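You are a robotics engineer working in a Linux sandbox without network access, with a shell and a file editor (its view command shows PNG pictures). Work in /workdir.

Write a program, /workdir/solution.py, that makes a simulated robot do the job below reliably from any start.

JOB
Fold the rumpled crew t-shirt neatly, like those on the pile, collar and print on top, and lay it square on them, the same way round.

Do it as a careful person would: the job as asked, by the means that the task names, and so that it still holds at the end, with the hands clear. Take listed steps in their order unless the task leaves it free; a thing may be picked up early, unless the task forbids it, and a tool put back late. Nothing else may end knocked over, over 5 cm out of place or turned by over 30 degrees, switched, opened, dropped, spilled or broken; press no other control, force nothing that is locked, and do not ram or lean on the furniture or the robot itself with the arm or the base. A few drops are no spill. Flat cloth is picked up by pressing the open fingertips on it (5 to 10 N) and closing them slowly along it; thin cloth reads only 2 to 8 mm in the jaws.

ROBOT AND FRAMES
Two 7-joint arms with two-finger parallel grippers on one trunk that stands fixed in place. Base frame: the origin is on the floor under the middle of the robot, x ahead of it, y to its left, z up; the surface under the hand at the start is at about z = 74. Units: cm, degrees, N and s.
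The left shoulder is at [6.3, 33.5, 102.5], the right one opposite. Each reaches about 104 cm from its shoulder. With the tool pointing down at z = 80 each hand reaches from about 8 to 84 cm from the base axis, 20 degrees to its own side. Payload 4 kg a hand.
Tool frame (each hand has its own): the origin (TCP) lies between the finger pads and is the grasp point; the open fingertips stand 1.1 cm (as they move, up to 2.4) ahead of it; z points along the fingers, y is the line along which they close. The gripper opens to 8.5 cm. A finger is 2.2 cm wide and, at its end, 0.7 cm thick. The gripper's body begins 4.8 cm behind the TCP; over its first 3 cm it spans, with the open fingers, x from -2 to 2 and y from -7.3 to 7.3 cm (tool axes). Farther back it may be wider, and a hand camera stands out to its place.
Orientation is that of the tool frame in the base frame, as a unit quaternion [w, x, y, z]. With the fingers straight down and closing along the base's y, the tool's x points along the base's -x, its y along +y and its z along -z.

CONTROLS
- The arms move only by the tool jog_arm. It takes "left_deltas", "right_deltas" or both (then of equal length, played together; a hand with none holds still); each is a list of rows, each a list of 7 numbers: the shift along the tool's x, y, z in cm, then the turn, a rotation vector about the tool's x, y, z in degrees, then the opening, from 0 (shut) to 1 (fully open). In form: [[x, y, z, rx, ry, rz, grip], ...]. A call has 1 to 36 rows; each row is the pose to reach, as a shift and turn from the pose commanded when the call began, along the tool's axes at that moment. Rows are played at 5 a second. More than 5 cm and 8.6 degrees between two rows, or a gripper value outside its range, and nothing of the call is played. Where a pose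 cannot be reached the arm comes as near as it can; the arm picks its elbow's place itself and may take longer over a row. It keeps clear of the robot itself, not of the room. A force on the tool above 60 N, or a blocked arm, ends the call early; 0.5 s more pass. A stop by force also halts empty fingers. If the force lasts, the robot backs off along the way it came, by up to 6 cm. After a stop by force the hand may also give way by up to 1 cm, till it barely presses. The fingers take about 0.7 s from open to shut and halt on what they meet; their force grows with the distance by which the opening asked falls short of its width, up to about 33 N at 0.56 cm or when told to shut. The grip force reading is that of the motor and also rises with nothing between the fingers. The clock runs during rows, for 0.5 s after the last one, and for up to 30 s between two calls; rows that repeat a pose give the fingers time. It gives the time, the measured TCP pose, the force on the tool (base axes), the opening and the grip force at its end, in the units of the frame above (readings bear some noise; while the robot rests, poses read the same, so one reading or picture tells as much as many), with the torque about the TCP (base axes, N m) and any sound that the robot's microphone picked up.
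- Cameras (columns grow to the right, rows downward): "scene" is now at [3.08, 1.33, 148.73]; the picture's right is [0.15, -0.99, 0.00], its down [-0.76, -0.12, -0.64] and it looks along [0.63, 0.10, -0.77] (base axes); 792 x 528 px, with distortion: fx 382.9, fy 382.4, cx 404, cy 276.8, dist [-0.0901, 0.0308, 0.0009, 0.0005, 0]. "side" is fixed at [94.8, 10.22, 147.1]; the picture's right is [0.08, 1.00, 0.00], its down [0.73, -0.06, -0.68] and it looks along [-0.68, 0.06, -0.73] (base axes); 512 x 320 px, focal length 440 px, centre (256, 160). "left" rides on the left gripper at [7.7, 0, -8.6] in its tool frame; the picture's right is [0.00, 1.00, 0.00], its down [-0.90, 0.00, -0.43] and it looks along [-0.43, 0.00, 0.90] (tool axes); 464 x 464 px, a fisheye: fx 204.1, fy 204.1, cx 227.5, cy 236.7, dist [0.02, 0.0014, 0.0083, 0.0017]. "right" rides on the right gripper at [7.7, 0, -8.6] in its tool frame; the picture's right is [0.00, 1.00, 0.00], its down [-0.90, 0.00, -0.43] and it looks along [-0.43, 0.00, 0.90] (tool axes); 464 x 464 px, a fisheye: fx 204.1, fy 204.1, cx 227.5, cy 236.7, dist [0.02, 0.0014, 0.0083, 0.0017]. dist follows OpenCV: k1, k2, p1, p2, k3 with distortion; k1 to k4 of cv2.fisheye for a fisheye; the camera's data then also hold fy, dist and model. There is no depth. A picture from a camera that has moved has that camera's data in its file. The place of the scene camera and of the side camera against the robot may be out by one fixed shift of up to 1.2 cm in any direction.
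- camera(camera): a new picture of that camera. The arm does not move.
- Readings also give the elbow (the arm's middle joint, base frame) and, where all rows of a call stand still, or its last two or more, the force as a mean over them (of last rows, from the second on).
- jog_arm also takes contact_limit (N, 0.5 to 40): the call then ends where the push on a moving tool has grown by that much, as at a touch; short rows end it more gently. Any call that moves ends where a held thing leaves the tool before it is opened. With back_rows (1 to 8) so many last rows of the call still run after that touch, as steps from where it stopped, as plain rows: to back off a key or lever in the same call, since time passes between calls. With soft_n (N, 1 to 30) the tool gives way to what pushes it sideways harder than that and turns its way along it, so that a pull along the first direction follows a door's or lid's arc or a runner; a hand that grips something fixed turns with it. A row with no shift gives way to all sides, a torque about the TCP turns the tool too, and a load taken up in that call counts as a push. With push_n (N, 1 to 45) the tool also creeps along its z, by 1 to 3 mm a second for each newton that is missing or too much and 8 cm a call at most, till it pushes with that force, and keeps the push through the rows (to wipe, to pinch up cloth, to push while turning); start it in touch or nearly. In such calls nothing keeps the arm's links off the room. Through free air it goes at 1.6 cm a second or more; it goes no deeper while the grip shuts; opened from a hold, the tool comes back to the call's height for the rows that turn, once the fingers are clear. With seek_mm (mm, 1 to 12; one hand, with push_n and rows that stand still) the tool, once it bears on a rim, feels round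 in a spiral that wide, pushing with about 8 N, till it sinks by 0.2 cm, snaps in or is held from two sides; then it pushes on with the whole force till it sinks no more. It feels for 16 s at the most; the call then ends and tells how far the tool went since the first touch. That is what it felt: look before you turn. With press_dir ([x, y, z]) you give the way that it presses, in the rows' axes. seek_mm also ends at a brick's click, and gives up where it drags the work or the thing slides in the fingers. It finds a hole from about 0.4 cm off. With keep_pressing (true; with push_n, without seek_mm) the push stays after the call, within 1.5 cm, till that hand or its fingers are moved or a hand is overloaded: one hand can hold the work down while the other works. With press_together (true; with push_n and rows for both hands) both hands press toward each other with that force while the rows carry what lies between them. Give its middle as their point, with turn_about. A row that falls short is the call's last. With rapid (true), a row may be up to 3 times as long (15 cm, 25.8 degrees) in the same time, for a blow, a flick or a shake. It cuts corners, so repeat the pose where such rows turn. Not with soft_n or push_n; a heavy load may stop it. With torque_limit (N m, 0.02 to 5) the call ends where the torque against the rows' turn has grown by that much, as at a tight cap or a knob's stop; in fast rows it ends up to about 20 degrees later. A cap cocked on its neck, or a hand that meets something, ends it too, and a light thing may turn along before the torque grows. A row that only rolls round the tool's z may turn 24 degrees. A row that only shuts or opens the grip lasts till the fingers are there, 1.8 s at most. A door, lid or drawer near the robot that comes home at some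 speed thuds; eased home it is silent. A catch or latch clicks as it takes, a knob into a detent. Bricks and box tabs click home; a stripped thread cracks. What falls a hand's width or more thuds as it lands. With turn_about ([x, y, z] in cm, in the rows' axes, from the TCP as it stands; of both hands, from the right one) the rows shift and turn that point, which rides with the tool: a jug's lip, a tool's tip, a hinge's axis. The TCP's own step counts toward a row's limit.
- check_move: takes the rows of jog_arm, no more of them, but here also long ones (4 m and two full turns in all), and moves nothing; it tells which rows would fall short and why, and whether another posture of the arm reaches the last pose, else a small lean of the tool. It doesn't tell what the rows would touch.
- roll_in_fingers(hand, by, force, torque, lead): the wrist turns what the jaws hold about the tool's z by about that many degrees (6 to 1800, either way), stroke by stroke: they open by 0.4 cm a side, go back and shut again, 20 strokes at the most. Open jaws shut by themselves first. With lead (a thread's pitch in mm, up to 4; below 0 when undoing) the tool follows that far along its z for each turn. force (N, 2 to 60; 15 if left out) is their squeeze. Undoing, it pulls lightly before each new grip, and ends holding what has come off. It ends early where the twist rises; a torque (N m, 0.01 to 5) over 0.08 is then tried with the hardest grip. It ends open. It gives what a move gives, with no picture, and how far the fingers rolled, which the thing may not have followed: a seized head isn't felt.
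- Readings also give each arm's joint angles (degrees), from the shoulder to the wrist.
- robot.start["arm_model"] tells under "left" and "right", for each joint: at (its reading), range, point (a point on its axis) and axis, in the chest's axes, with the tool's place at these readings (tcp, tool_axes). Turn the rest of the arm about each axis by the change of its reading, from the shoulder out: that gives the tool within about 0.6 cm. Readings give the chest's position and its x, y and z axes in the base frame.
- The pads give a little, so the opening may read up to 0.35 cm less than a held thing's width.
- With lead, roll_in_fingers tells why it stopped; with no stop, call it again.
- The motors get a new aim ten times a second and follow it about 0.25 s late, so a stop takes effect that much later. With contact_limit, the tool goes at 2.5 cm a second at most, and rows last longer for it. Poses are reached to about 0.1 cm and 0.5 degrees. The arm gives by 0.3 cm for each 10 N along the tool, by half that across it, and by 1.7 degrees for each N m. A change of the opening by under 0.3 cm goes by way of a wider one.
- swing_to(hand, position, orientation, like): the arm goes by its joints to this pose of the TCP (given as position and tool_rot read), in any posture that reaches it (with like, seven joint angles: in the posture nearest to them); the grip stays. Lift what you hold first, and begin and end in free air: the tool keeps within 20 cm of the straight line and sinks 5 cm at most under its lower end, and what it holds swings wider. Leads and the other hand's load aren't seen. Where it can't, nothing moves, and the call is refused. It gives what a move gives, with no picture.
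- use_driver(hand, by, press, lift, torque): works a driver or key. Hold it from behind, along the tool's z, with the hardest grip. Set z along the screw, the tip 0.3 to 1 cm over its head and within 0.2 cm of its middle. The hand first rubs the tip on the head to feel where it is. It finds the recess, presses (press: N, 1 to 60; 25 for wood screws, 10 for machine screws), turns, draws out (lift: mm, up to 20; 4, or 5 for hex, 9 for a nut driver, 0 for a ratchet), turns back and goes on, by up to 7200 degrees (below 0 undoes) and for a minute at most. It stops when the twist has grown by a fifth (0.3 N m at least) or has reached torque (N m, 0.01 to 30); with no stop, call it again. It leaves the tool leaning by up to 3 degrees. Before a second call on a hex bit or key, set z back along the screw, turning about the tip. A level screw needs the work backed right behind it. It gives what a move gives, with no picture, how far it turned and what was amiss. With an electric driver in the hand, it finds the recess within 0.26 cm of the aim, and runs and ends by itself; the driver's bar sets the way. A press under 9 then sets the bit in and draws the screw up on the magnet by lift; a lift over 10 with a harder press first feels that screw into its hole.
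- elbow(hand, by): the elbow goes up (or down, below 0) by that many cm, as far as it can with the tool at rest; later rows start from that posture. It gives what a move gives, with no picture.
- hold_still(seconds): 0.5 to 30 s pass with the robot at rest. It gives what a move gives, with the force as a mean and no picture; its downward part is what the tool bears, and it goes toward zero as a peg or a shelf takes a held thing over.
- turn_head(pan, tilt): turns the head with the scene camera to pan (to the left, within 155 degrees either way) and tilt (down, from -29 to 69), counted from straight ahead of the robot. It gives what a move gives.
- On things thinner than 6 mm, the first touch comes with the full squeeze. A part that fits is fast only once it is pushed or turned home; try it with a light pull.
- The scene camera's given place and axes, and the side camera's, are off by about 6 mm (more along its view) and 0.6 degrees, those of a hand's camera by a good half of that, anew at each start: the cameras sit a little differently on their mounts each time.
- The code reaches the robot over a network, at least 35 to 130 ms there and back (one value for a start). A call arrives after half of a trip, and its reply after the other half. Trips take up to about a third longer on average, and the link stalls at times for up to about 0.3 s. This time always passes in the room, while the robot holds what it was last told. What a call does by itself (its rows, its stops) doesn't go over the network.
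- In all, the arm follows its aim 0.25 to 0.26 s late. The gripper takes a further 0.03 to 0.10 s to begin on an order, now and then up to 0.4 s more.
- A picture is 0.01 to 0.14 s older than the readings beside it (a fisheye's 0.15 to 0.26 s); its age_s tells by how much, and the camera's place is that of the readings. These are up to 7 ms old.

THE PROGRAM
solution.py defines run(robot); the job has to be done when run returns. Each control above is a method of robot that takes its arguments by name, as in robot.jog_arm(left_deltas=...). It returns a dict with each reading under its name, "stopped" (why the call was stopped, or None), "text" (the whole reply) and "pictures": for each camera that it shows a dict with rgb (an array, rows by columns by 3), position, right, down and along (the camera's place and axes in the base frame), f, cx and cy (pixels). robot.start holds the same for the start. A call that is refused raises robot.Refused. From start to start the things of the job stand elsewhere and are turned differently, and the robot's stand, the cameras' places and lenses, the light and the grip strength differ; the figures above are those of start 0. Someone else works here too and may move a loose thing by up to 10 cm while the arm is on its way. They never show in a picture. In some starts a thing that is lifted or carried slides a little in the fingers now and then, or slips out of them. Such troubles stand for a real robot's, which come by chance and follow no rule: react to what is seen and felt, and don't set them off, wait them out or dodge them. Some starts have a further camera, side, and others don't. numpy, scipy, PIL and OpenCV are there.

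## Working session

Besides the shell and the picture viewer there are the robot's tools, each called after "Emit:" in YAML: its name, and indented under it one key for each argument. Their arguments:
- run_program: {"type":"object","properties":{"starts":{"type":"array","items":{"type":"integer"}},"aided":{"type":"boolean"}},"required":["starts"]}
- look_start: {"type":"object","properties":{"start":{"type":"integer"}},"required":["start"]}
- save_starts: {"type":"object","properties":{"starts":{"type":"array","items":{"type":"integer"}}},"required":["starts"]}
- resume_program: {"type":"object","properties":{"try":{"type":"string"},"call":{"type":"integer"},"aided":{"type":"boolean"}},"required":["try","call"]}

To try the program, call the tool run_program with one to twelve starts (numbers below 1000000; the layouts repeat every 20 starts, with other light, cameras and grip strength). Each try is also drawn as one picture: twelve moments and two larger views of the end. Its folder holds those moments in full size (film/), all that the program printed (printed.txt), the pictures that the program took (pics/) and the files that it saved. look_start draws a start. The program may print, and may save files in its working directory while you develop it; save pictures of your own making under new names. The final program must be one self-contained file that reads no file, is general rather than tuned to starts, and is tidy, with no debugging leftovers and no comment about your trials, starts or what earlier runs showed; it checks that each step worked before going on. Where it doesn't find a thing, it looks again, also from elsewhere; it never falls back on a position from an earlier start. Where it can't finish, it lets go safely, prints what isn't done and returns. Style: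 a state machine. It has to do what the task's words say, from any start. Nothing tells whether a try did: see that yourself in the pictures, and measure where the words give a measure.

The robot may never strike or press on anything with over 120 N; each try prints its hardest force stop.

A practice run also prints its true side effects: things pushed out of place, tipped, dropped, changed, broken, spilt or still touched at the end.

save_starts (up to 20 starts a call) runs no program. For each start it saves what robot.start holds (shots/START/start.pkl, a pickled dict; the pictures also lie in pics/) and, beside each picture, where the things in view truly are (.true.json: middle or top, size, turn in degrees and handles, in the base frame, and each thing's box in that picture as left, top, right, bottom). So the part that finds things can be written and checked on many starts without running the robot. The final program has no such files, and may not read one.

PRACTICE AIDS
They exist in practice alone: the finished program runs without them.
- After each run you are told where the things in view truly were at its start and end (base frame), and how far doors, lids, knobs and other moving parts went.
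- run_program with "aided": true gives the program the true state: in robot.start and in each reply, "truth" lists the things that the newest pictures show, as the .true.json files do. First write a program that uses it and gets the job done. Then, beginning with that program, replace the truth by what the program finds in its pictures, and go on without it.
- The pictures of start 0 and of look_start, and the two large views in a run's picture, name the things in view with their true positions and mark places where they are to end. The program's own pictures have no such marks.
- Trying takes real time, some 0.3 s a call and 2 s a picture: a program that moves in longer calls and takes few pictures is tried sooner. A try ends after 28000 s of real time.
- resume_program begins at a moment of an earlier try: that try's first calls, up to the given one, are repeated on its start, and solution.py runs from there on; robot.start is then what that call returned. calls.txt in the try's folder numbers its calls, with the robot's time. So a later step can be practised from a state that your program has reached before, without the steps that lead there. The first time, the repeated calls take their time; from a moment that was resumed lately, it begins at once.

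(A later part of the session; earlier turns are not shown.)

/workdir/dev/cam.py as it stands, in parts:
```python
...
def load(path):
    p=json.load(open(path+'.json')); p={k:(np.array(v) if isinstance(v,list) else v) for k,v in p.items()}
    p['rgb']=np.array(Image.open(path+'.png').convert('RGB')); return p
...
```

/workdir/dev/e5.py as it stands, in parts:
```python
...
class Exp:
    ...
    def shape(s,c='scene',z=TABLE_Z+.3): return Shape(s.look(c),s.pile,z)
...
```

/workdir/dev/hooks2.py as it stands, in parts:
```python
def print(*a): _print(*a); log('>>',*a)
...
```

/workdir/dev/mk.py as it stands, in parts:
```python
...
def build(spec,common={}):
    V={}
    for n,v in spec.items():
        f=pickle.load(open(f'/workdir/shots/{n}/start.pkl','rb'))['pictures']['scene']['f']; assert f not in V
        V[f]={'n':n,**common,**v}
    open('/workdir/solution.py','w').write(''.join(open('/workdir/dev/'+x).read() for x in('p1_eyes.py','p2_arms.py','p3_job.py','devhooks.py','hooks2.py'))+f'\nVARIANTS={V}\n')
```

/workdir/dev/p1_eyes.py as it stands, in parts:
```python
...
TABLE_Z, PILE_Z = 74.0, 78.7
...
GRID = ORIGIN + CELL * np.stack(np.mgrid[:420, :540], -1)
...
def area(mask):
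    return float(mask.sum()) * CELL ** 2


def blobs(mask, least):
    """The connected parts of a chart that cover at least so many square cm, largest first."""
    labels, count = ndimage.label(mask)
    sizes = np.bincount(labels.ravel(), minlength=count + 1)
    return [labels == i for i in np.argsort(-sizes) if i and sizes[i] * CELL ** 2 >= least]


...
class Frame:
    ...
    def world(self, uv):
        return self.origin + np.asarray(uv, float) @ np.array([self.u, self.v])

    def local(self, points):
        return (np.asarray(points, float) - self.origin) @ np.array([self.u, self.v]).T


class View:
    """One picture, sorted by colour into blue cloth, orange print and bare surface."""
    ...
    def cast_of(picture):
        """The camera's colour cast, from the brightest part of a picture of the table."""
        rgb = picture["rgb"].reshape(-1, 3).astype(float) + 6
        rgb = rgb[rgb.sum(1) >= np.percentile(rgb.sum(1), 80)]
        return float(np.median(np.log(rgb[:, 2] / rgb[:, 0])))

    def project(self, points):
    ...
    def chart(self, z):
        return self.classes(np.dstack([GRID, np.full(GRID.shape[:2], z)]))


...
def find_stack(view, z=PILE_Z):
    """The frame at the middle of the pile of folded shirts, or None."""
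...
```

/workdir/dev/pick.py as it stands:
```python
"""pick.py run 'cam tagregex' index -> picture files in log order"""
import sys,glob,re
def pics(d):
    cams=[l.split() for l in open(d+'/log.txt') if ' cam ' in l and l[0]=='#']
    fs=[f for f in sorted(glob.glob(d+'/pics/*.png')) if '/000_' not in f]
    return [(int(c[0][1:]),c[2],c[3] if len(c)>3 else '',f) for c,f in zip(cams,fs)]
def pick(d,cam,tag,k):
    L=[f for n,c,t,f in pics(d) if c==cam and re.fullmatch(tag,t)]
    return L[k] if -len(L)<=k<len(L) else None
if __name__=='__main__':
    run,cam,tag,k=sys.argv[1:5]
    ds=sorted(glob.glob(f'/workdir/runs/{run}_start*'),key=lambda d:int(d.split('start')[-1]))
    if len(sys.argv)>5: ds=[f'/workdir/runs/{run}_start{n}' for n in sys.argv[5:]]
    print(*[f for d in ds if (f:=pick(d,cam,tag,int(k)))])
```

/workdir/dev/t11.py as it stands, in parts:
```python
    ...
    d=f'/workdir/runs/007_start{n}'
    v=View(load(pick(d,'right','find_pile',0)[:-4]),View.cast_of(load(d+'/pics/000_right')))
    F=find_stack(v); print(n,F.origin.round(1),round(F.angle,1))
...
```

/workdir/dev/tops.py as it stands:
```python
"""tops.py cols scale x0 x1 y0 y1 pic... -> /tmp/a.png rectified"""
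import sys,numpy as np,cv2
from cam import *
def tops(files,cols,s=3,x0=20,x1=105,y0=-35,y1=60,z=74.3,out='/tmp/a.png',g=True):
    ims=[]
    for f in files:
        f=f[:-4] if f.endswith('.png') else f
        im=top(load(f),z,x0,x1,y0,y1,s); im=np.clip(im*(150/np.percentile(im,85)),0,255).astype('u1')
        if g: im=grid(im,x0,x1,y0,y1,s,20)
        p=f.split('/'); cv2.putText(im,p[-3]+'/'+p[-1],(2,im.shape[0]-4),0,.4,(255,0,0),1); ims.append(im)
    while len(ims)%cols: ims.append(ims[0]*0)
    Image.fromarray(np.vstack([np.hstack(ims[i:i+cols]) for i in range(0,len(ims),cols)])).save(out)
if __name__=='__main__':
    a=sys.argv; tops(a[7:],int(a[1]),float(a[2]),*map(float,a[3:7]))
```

```bash
cd /workdir/dev; python3 tops.py 5 3.3 20 105 -40 57 $(python3 pick.py 009 scene 'survey' 1) $(python3 pick.py 009 scene 'survey' 2 10) $(python3 pick.py 009 scene 'spread' 1 10); cp /tmp/a.png /tmp/b.png;  python3 tops.py 4 4.4 25 95 -25 55 $(python3 pick.py 009 scene 'survey' 2 0 1 2 3 4 5 6 7 8 9 11); grep -E '^(tip|>>)|spread' ../runs/009_start10/log.txt | cut -c1-220
```

```text
>> get ready
>> survey
>> spread
#7 cam scene choose_corner<spread
#8 cam left choose_corner<spread
#9 cam right choose_corner<spread
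#10 jog_a t=23.7 real=28 hover<pinch_tip<spread | l [65.8, 23.4, 91.7] F[-0.2, -0.2, 0.5] gap 3.96 q[3, 46, -11, 60, 9, 73, 10] | r [50.0, -37.0, 120.0] F[0.5, -0.4, 0.3] gap 8.53 q[-39, 15, -48, 66, 13, 91, -5] ey=31  
#11 cam left pinch_tip<spread
tip [65.5, 23.5] [66.24, 24.64] 64.9
#12 jog_a t=26.2 real=51 pinch<pinch_tip<spread | l [65.7, 23.2, 77.4] F[-0.5, 0.2, 0.2] gap 3.96 q[3, 56, -11, 68, 11, 55, 8] | r [50.0, -37.0, 120.0] F[-0.1, 0.2, -1.1] gap 8.53 q[-39, 15, -48, 66, 13, 91, -5] ey=31  
#13 jog_a t=27.4 real=75 press<pinch<pinch_tip<spread | l [65.7, 23.3, 76.6] F[0.5, -0.6, 2.1] gap 3.96 q[3, 57, -11, 69, 11, 55, 8] | r [50.0, -37.0, 120.0] F[0.2, 0.0, -0.3] gap 8.53 q[-39, 15, -48, 66, 13, 91, -5] ey=
#14 jog_a t=28.7 real=104 press<pinch<pinch_tip<spread | l [65.7, 23.2, 76.6] F[-0.8, 1.2, 5.9] gap 3.99 q[3, 57, -11, 68, 11, 55, 8] | r [50.0, -37.0, 120.0] F[-0.2, 0.1, -0.3] gap 8.53 q[-39, 15, -48, 66, 13, 91, -5] e
#15 jog_a t=30.1 real=138 press<pinch<pinch_tip<spread | l [65.8, 23.0, 76.7] F[-0.3, -1.7, 8.5] gap 0.34 q[3, 57, -11, 69, 11, 55, 8] | r [50.0, -37.0, 120.0] F[0.1, 0.4, -0.3] gap 8.53 q[-39, 15, -48, 66, 13, 91, -5] e
#16 jog_a t=36.3 real=223 spread | l [60.0, 42.6, 118.8] F[-0.5, 0.0, 0.2] gap 0.34 q[-10, 28, 0, 43, 0, 98, 9] | r [50.0, -37.0, 120.0] F[0.4, -0.2, 0.5] gap 4.0 q[-39, 15, -48, 66, 13, 91, -5] ey=37  
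#17 cam scene spread
#18 jog_a t=39.6 real=250 hover<pinch_tip<spread | l [60.0, 42.6, 118.8] F[-0.3, 0.2, -0.5] gap 0.34 q[-10, 28, 0, 43, 0, 98, 9] | r [58.6, 2.8, 91.5] F[-0.3, -0.1, 0.2] gap 4.0 q[20, 56, -38, 49, 31, 82, -48] ey=37  
#19 cam right pinch_tip<spread
tip [58.5, 2.5] [58.94, 3.73] -88.94
#20 jog_a t=41.5 real=272 pinch<pinch_tip<spread | l [60.0, 42.6, 118.8] F[-0.3, 0.6, -0.1] gap 0.34 q[-10, 28, 0, 43, 0, 98, 9] | r [58.7, 4.7, 77.4] F[0.1, 0.2, 1.8] gap 3.99 q[22, 66, -36, 55, 35, 67, -52] ey=37  
#21 jog_a t=42.7 real=285 press<pinch<pinch_tip<spread | l [60.0, 42.6, 118.8] F[-1.0, 0.3, -1.4] gap 0.34 q[-10, 28, 0, 43, 0, 98, 9] | r [58.7, 4.8, 77.1] F[0.2, -0.6, 4.8] gap 3.99 q[22, 66, -36, 55, 35, 67, -52] ey=3
#22 jog_a t=44.1 real=302 press<pinch<pinch_tip<spread | l [60.0, 42.6, 118.8] F[-0.2, 0.2, -0.7] gap 0.34 q[-10, 28, 0, 43, 0, 98, 9] | r [58.8, 4.9, 77.2] F[0.3, -0.8, 5.0] gap 0.26 q[21, 66, -36, 55, 35, 66, -52] ey=3
#23 jog_a t=47.3 real=338 spread | l [46.2, 40.6, 125.8] F[0.2, 0.5, -1.8] gap 0.34 q[-12, 2, 0, 68, 0, 91, 11] | r [46.3, -16.1, 125.5] F[-0.2, 0.4, -1.3] gap 0.26 q[-14, 10, -48, 62, 10, 92, -30] ey=34  
#24 jog_a t=48.1 real=347 spread | l [45.7, 42.9, 126.0] F[0.1, -0.2, -1.2] gap 0.34 q[-13, 1, 0, 68, 0, 90, 14] | r [45.9, -19.1, 126.2] F[0.0, 1.2, 0.4] gap 0.26 q[-21, 6, -47, 65, 6, 91, -23] ey=34  
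#25 jog_a t=49.1 real=355 spread | l [46.0, 45.0, 126.0] F[0.4, -0.3, -0.9] gap 0.34 q[-15, 2, 2, 67, 0, 91, 16] | r [46.1, -20.8, 126.0] F[-0.6, 1.7, -0.4] gap 0.26 q[-22, 6, -46, 65, 6, 91, -21] ey=34  
#26 jog_a t=49.9 real=362 spread | l [46.1, 44.9, 126.0] F[0.2, -2.0, -0.7] gap 0.34 q[-15, 3, 1, 66, 0, 91, 16] | r [45.8, -24.4, 125.9] F[0.2, 2.3, -1.2] gap 0.26 q[-27, 3, -43, 67, 3, 91, -14] ey=34  
#27 jog_a t=50.7 real=369 spread | l [46.0, 44.9, 126.1] F[0.1, -4.4, -1.3] gap 0.34 q[-15, 2, 1, 67, 0, 91, 17] | r [46.2, -27.8, 126.1] F[-0.4, 4.1, -1.3] gap 0.26 q[-31, 3, -40, 67, 2, 91, -8] ey=34  
#28 jog_a t=55.1 real=420 spread | l [87.9, 45.0, 77.5] F[-0.2, -3.1, 0.0] gap 0.34 q[-8, 70, 0, 42, 0, 40, 8] | r [87.9, -26.4, 77.4] F[-0.6, 2.0, -0.3] gap 0.26 q[-4, 72, -31, 42, 40, 44, -22] ey=39  
#29 jog_a t=57.3 real=446 release<spread | l [83.8, 44.4, 85.2] F[0.8, 0.0, 0.8] gap 5.02 q[-8, 57, 0, 55, 0, 39, 8] | r [83.9, -27.0, 85.6] F[-0.7, 0.0, 0.4] gap 5.05 q[-7, 61, -32, 54, 40, 45, -25] ey=39  
>> survey
>> spread
#32 jog_a t=64.4 real=453 hover<pinch_tip<spread | l [47.6, -9.8, 91.3] F[1.4, 0.3, 1.0] gap 4.0 q[51, 45, 12, 63, -8, 71, -148] | r [49.7, -36.7, 119.7] F[0.4, -0.4, 0.7] gap 5.05 q[-38, 14, -47, 67, 12, 91, -5] ey=10  
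#33 cam left pinch_tip<spread
tip [47.75, -9.75] [47.93, -7.24] -162.25
#34 jog_a t=66.1 real=458 pinch<pinch_tip<spread | l [48.8, -7.1, 77.7] F[-0.8, -0.9, 0.3] gap 4.0 q[48, 53, 11, 74, -11, 53, -142] | r [49.7, -36.7, 119.7] F[-0.6, 0.0, 0.0] gap 5.05 q[-38, 14, -47, 67, 12, 91, -5] ey=8
#35 jog_a t=67.3 real=470 press<pinch<pinch_tip<spread | l [48.9, -7.0, 76.6] F[-0.9, -0.1, -0.5] gap 4.0 q[48, 54, 10, 74, -11, 52, -142] | r [49.7, -36.7, 119.7] F[-0.1, 0.0, -0.4] gap 5.05 q[-38, 14, -47, 67, 12, 91, 
#36 jog_a t=68.5 real=481 press<pinch<pinch_tip<spread | l [49.0, -7.1, 76.4] F[-0.1, 1.4, 6.3] gap 4.0 q[48, 54, 11, 75, -11, 51, -142] | r [49.7, -36.6, 119.7] F[-0.9, 0.0, -0.1] gap 5.05 q[-38, 14, -47, 67, 12, 91, -5
#37 jog_a t=70.1 real=497 press<pinch<pinch_tip<spread | l [49.1, -7.1, 76.6] F[0.9, -0.2, 6.7] gap 0.26 q[48, 54, 11, 74, -11, 51, -142] | r [49.7, -36.6, 119.7] F[0.0, -0.5, 0.2] gap 5.05 q[-38, 14, -47, 67, 12, 91, -5
#38 jog_a t=77.5 real=576 spread | l [60.2, 43.0, 118.4] F[-0.5, 0.0, -1.0] gap 0.2 q[-5, 28, 11, 43, -6, 98, 14] | r [49.8, -36.6, 119.7] F[0.4, 0.5, 0.0] gap 4.04 q[-38, 14, -47, 67, 12, 91, -5] ey=36  
#39 cam scene spread
#40 jog_a t=80.8 real=609 hover<pinch_tip<spread | l [60.2, 43.0, 118.3] F[-0.1, -0.2, -1.2] gap 0.2 q[-5, 28, 11, 43, -6, 98, 14] | r [53.1, 4.9, 91.8] F[0.4, -0.6, -0.4] gap 4.04 q[22, 51, -39, 59, 30, 78, -52] ey=36  
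#41 cam right pinch_tip<spread
tip [52.75, 4.75] [53.85, 5.96] -86.08
#42 jog_a t=82.4 real=626 pinch<pinch_tip<spread | l [60.2, 43.0, 118.3] F[-0.8, -0.5, -0.6] gap 0.2 q[-5, 28, 11, 43, -6, 98, 14] | r [53.6, 7.1, 77.5] F[-0.1, 0.0, 1.0] gap 4.04 q[25, 62, -35, 63, 35, 63, -56] ey=36  
#43 jog_a t=83.6 real=638 press<pinch<pinch_tip<spread | l [60.2, 43.0, 118.3] F[0.7, 0.4, -0.8] gap 0.2 q[-5, 28, 11, 43, -6, 98, 14] | r [53.7, 7.1, 76.6] F[0.1, 1.1, 2.2] gap 4.04 q[25, 63, -35, 63, 35, 62, -57] ey=36
#44 jog_a t=84.8 real=650 press<pinch<pinch_tip<spread | l [60.2, 43.0, 118.3] F[-0.2, 0.6, -1.3] gap 0.2 q[-5, 28, 11, 43, -6, 98, 14] | r [53.7, 7.1, 76.4] F[-0.4, -0.4, 6.0] gap 4.08 q[24, 63, -35, 64, 35, 62, -57] ey
#45 jog_a t=86.4 real=664 press<pinch<pinch_tip<spread | l [60.2, 43.0, 118.3] F[-0.5, 0.9, 0.3] gap 0.2 q[-5, 28, 11, 43, -6, 98, 14] | r [53.7, 7.2, 76.6] F[0.2, 1.1, 7.2] gap 0.25 q[24, 63, -35, 64, 35, 61, -56] ey=36
#46 jog_a t=89.7 real=693 spread | l [45.8, 39.6, 126.1] F[0.5, -0.7, -1.0] gap 0.2 q[0, 0, 9, 69, 0, 91, 9] | r [46.1, -15.8, 125.8] F[0.2, -0.3, -1.7] gap 0.25 q[-13, 9, -48, 62, 10, 92, -30] ey=34  
#47 jog_a t=90.5 real=700 spread | l [46.1, 42.5, 125.9] F[0.2, -0.6, -0.7] gap 0.2 q[-2, 1, 11, 68, -1, 90, 14] | r [46.0, -18.5, 126.0] F[0.1, 0.4, 0.0] gap 0.25 q[-19, 7, -46, 64, 6, 91, -24] ey=34  
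#48 jog_a t=91.3 real=705 spread | l [46.0, 45.0, 125.9] F[0.3, -0.2, -1.0] gap 0.2 q[-4, 2, 13, 67, -1, 90, 17] | r [46.1, -21.0, 126.0] F[0.3, 0.0, 0.7] gap 0.25 q[-22, 5, -44, 66, 5, 91, -20] ey=34  
#49 jog_a t=92.1 real=710 spread | l [46.1, 45.0, 126.2] F[-0.4, -0.3, 0.0] gap 0.2 q[-4, 2, 13, 67, -1, 91, 17] | r [45.9, -24.3, 126.2] F[0.3, 0.6, -0.5] gap 0.25 q[-26, 3, -42, 67, 3, 91, -14] ey=34  
#50 jog_a t=92.9 real=716 spread | l [46.0, 45.0, 126.1] F[0.3, -1.4, 0.6] gap 0.2 q[-4, 2, 13, 66, -1, 91, 17] | r [46.2, -27.8, 125.8] F[-0.8, 1.1, -0.2] gap 0.25 q[-29, 2, -39, 68, 2, 90, -8] ey=34  
#51 jog_a t=93.8 real=723 spread | l [46.0, 45.0, 126.0] F[0.4, -2.4, -0.8] gap 0.2 q[-4, 2, 13, 67, 0, 90, 17] | r [46.0, -31.8, 126.1] F[0.5, 2.3, -0.4] gap 0.25 q[-33, 2, -36, 67, 1, 91, -2] ey=34  
#52 jog_a t=98.4 real=761 spread | l [88.0, 44.9, 77.5] F[-0.5, -0.1, -0.4] gap 0.2 q[-5, 69, 9, 43, -12, 40, 14] | r [88.0, -30.4, 77.4] F[-0.3, 0.4, 0.2] gap 0.25 q[-6, 72, -28, 42, 36, 44, -17] ey=37  
#53 jog_a t=101.2 real=777 release<spread | l [84.1, 44.5, 85.6] F[0.7, 0.5, -1.1] gap 5.01 q[-4, 57, 10, 55, -14, 40, 16] | r [84.0, -30.5, 85.6] F[-0.4, -0.4, 0.3] gap 4.99 q[-9, 60, -28, 54, 35, 45, -20] ey=36  
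>> survey
>> give up
>> NOT DONE: the shirt is not folded and lying square on the pile
```

View /tmp/b.png

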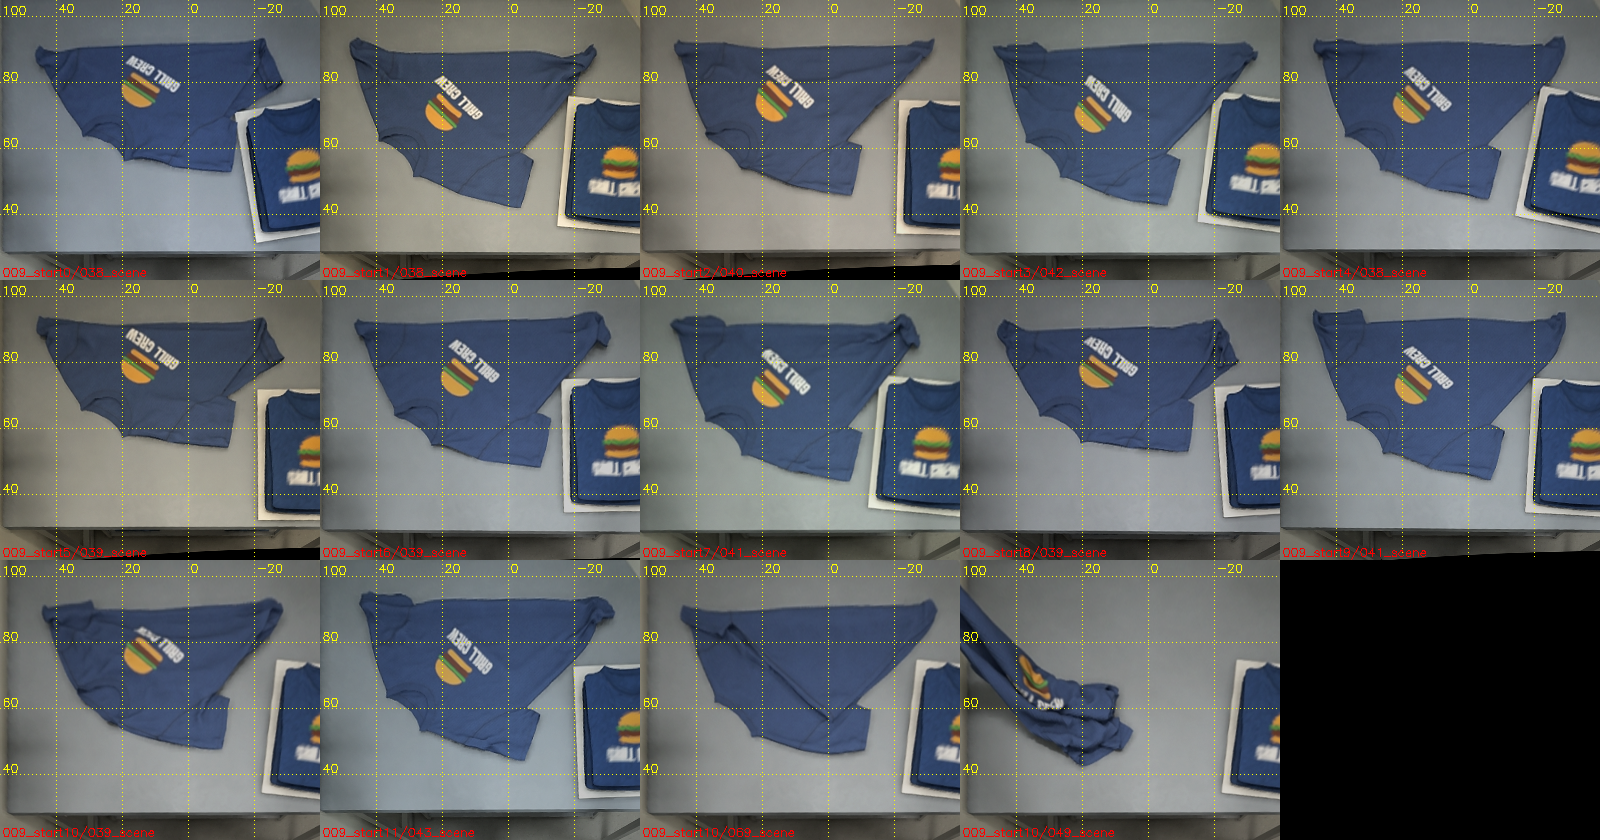

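View /tmp/a.png

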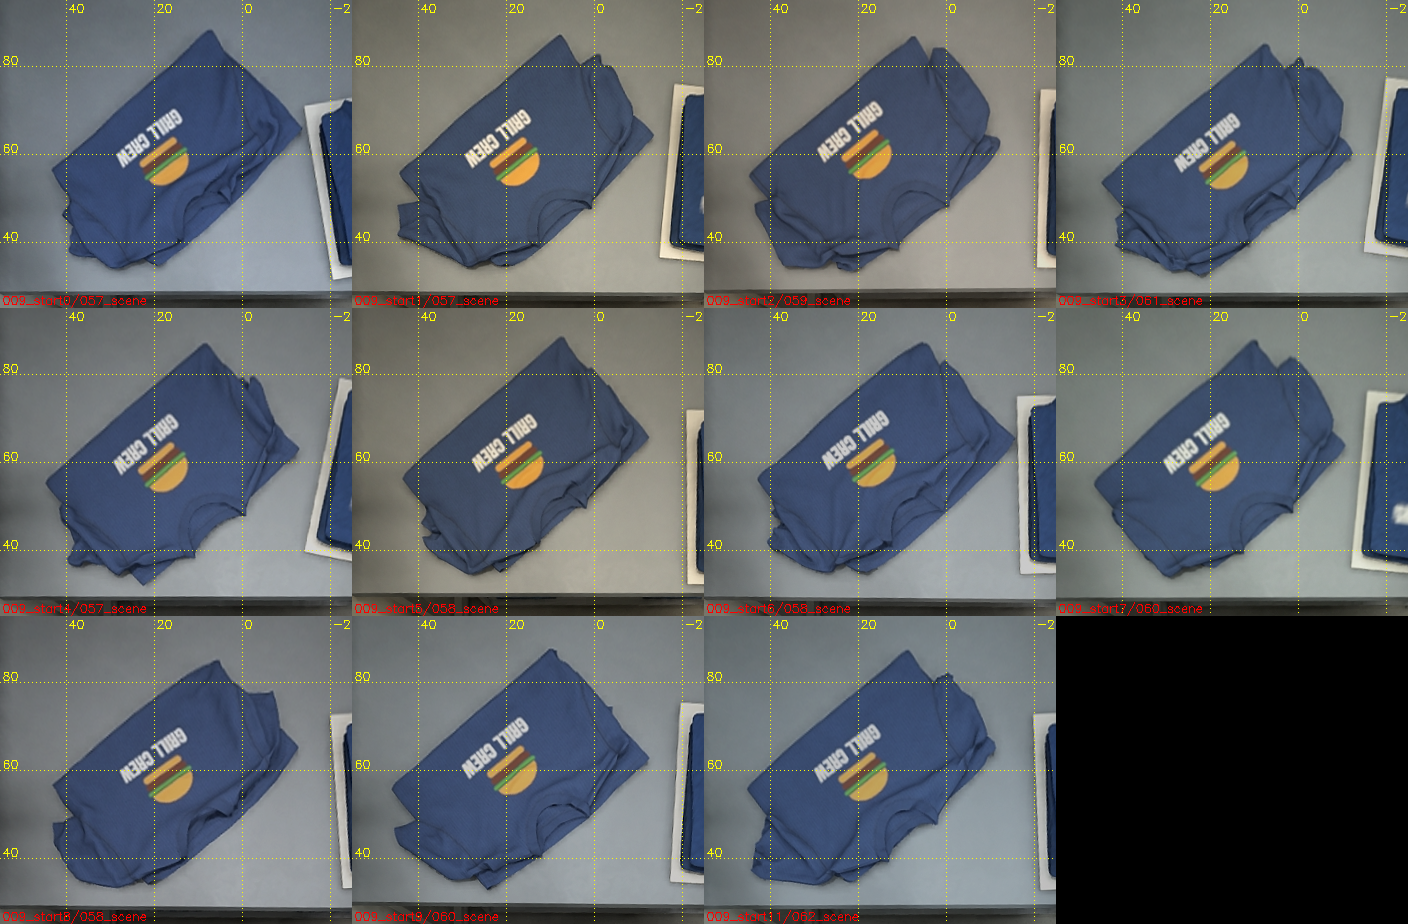

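```bash
cd /workdir/dev; cat > meas.py <<'E'
"""meas.py run [starts]: packets in pile coordinates -> /tmp/a.png"""
import sys,glob
exec(open('p1_eyes.py').read())
from cam import load
from pick import pick
from PIL import Image
def rect(v,F,z,s=7):
    U,V=np.meshgrid(np.arange(-21*s,21*s)/s,np.arange(-24*s,24*s)/s)
    P=np.dstack([F.world(np.dstack([U,V])),np.full(U.shape,z)]); c,r,_=v.project(P)
    im=cv2.remap(v.cam['rgb'],c,r,cv2.INTER_LINEAR).astype('f4'); im=np.clip(im*150/np.percentile(im,85),0,255).astype('u1')
    cv2.rectangle(im,(int(7.5*s),int(6.75*s)),(int(34.5*s),int(41.25*s)),(255,60,60),1); return im
if __name__=='__main__':
  run=sys.argv[1]; ds=sorted(glob.glob(f'/workdir/runs/{run}_start*'),key=lambda d:int(d.split('start')[-1]))
  if sys.argv[2:]: ds=[f'/workdir/runs/{run}_start{n}' for n in sys.argv[2:]]
  ims=[]
  for d in ds:
    cast=View.cast_of(load(d+'/pics/000_right'))
    v0=View(load(sorted(glob.glob(d+'/pics/*_right.png'))[1][:-4]),cast); F=find_stack(v0)
    if not ims: ims.append(rect(v0,F,PILE_Z))
    f=sorted(glob.glob(d+'/pics/*_right.png'))[-1]
    v=View(load(f[:-4]),cast); cloth,orange,_=v.chart(81.)
    B=[b for b in blobs(cloth,400) if (b&orange).any()]
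    if not B: continue
    uv=F.local(GRID[B[0]]); mid=uv[np.abs(uv[:,1])<12]; c=uv[np.abs(uv[:,0])<9]
    print(d.split('start')[-1],'u',np.percentile(mid[:,0],[.7,99.3]).round(1),'v',np.percentile(c[:,1],[.7,99.3]).round(1),'box',uv.min(0).round(1),uv.max(0).round(1),'print',F.local(GRID[B[0]&orange].mean(0)).round(1),round(area(B[0]&orange)),'area',round(area(B[0])))
    im=rect(v,F,81.); cv2.putText(im,d.split('start')[-1],(4,16),0,.55,(255,255,0),2); ims.append(im)
  while len(ims)%5: ims.append(ims[0]*0)
  Image.fromarray(np.vstack([np.hstack(ims[i:i+5]) for i in range(0,len(ims),5)])).save('/tmp/a.png')
E
python3 meas.py 009 0 1 2 4 6 7 8 9 11; cp /tmp/a.png /tmp/b.png; python3 - <<'E'
from PIL import Image
import glob
ims=[]
for n in (2,4,7,11):
    f=sorted(glob.glob(f'/workdir/runs/009_start{n}/pics/*_scene.png'))[-1]; ims.append(Image.open(f).crop((440,220,760,460)).resize((800,600),Image.LANCZOS))
S=Image.new('RGB',(1600,1200))
for k,i in enumerate(ims): S.paste(i,(k%2*800,k//2*600))
S.resize((1200,900)).save('/tmp/a.png')
E
```

```text
0 u [-15.1  13. ] v [-15.6  16.6] box [-15.6 -16.6] [13.7 18.1] print [-2.6  3.2] 53 area 910
1 u [-15.7  12.6] v [-15.6  16.2] box [-16.2 -16.6] [13.  16.7] print [-2.7  1. ] 50 area 914
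2 u [-14.6  12.8] v [-16.2  16.2] box [-15.  -17.4] [13.3 17.2] print [-2.4  1.9] 51 area 899
4 u [-15.1  12.6] v [-15.5  16. ] box [-15.8 -16.4] [13.  17.5] print [-3.  2.] 49 area 891
6 u [-15.2  13.1] v [-15.6  17.5] box [-16.1 -16.6] [13.9 18. ] print [-2.2  1.5] 52 area 934
7 u [-15.7  12.7] v [-15.3  16.6] box [-17.  -16.3] [13.1 17.5] print [-3.2  1.2] 52 area 918
8 u [-15.4  12.5] v [-15.7  22.5] box [-16.2 -17. ] [12.9 23.8] print [-2.3  0.4] 46 area 994
9 u [-15.4  12.4] v [-15.4  17.1] box [-16.5 -16.4] [13.1 17.9] print [-3.2  2. ] 41 area 909
11 u [-16.   12.4] v [-16.3  16. ] box [-16.9 -17.6] [12.9 16.3] print [-3.  -0.4] 27 area 929
```

View /tmp/b.png

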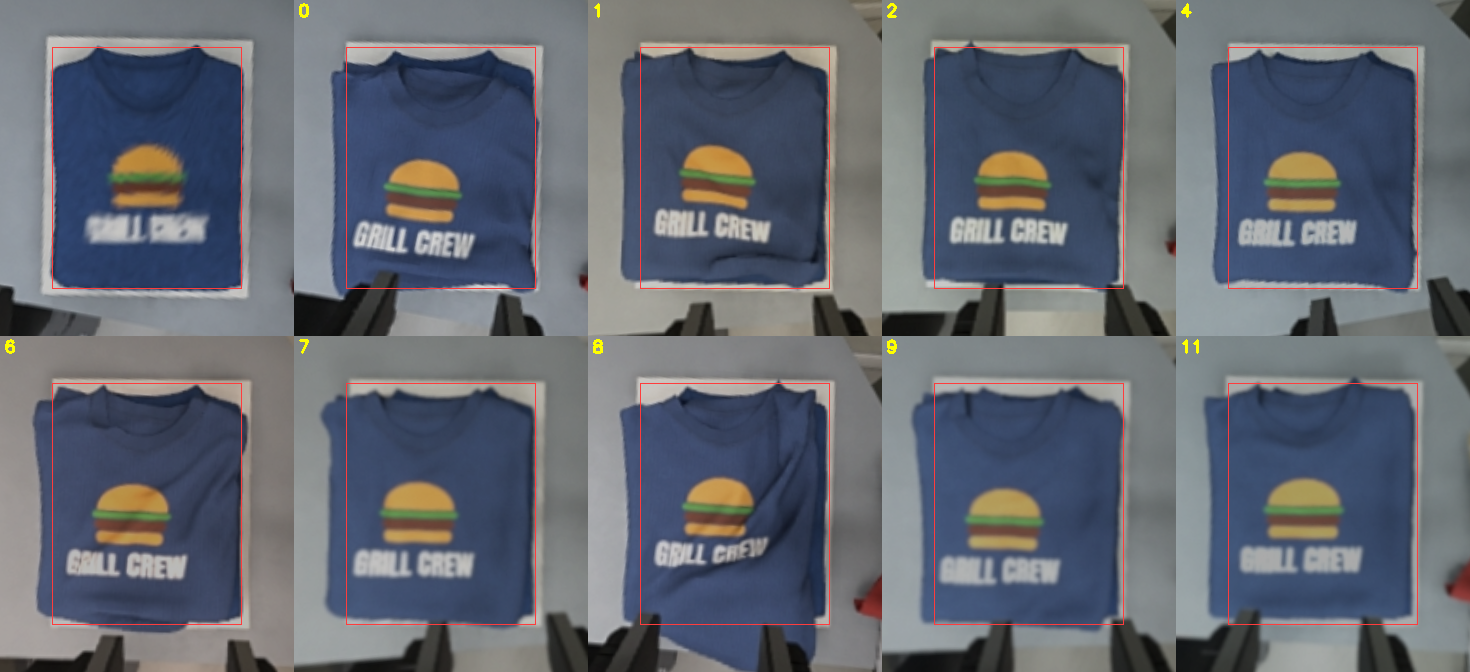

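View /tmp/a.png

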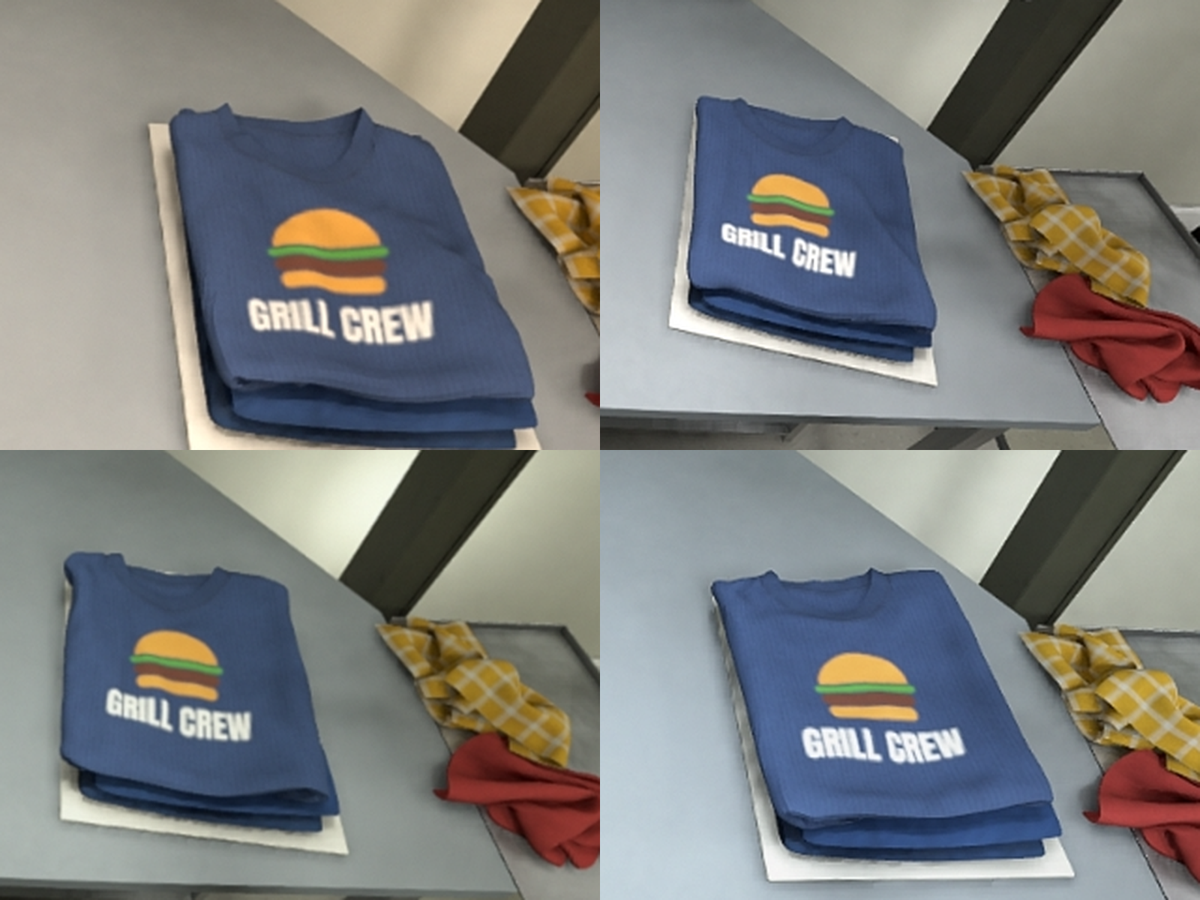

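```bash
cd /workdir/dev; cat > t12.py <<'E'
import sys,glob
exec(open('p1_eyes.py').read())
from cam import load
from pick import pick
for run in('009',):
 for n in range(12):
    d=f'/workdir/runs/{run}_start{n}'
    out=[n]
    for cam,f,z in(('scene',pick(d,'scene','survey',2),74.5),('right',pick(d,'right','inspect',0),81)):
        if not f: continue
        v=View(load(f[:-4]),View.cast_of(load(d+f'/pics/000_{cam}')))
        cloth,orange,bare=v.chart(z); c,r,_=v.project(np.dstack([GRID,np.full(GRID.shape[:2],z)]))
        B,L=(cv2.remap(i,c,r,1) for i in(v.blue,v.light))
        m=[b for b in blobs(cloth,400) if (b&orange).any()]
        if not m: continue
        m=m[0]; cl=np.median(L[m]); inner=ndimage.binary_erosion(m,iterations=6)
        letters=inner&(np.abs(B)<.3)&(L>1.7*cl)
        out+=['|',cam,'cloth %.2f L%d'%(np.median(B[m]),cl),'bun %.2f L%.1f'%(np.median(B[m&orange]),np.median(L[m&orange])/cl),'A',[round(area(ndimage.binary_opening(m&(B<t)&(L>k*cl),iterations=2))) for t,k in((-.55,0),(-.35,0),(-.35,1.3),(-.25,1.3))],'let',round(area(letters))]
    print(*out)
E
python3 t12.py
```

```text
0 | scene cloth 0.57 L81 bun -0.83 L1.8 A [48, 64, 50, 53] let 49 | right cloth 0.50 L100 bun -0.88 L1.7 A [53, 64, 47, 49] let 46
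1 | scene cloth 0.49 L86 bun -0.88 L1.8 A [57, 68, 52, 55] let 49 | right cloth 0.48 L102 bun -0.84 L1.7 A [50, 61, 46, 48] let 46
2 | scene cloth 0.54 L97 bun -0.84 L1.8 A [52, 66, 51, 55] let 50 | right cloth 0.49 L101 bun -0.85 L1.7 A [51, 62, 47, 48] let 47
3 | scene cloth 0.53 L109 bun -0.74 L1.7 A [48, 64, 49, 54] let 48
4 | scene cloth 0.55 L105 bun -0.75 L1.8 A [49, 66, 51, 55] let 49 | right cloth 0.49 L115 bun -0.77 L1.7 A [49, 61, 47, 48] let 47
5 | scene cloth 0.49 L88 bun -0.86 L1.8 A [54, 65, 50, 53] let 49
6 | scene cloth 0.54 L110 bun -0.79 L1.7 A [48, 63, 48, 51] let 49 | right cloth 0.48 L110 bun -0.79 L1.6 A [52, 64, 47, 50] let 46
7 | scene cloth 0.55 L93 bun -0.79 L1.8 A [52, 67, 53, 57] let 52 | right cloth 0.49 L109 bun -0.77 L1.7 A [52, 65, 51, 55] let 50
8 | scene cloth 0.51 L99 bun -0.74 L1.8 A [51, 66, 50, 56] let 48 | right cloth 0.49 L108 bun -0.82 L1.6 A [46, 57, 39, 41] let 26
9 | scene cloth 0.55 L107 bun -0.76 L1.7 A [49, 64, 48, 51] let 50 | right cloth 0.49 L121 bun -0.68 L1.7 A [41, 61, 47, 51] let 46
10 | scene cloth 0.75 L83 bun -0.90 L1.8 A [66, 83, 64, 68] let 75
11 | scene cloth 0.57 L112 bun -0.73 L1.7 A [40, 60, 46, 50] let 47 | right cloth 0.55 L129 bun -0.64 L1.6 A [27, 58, 45, 48] let 45
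```

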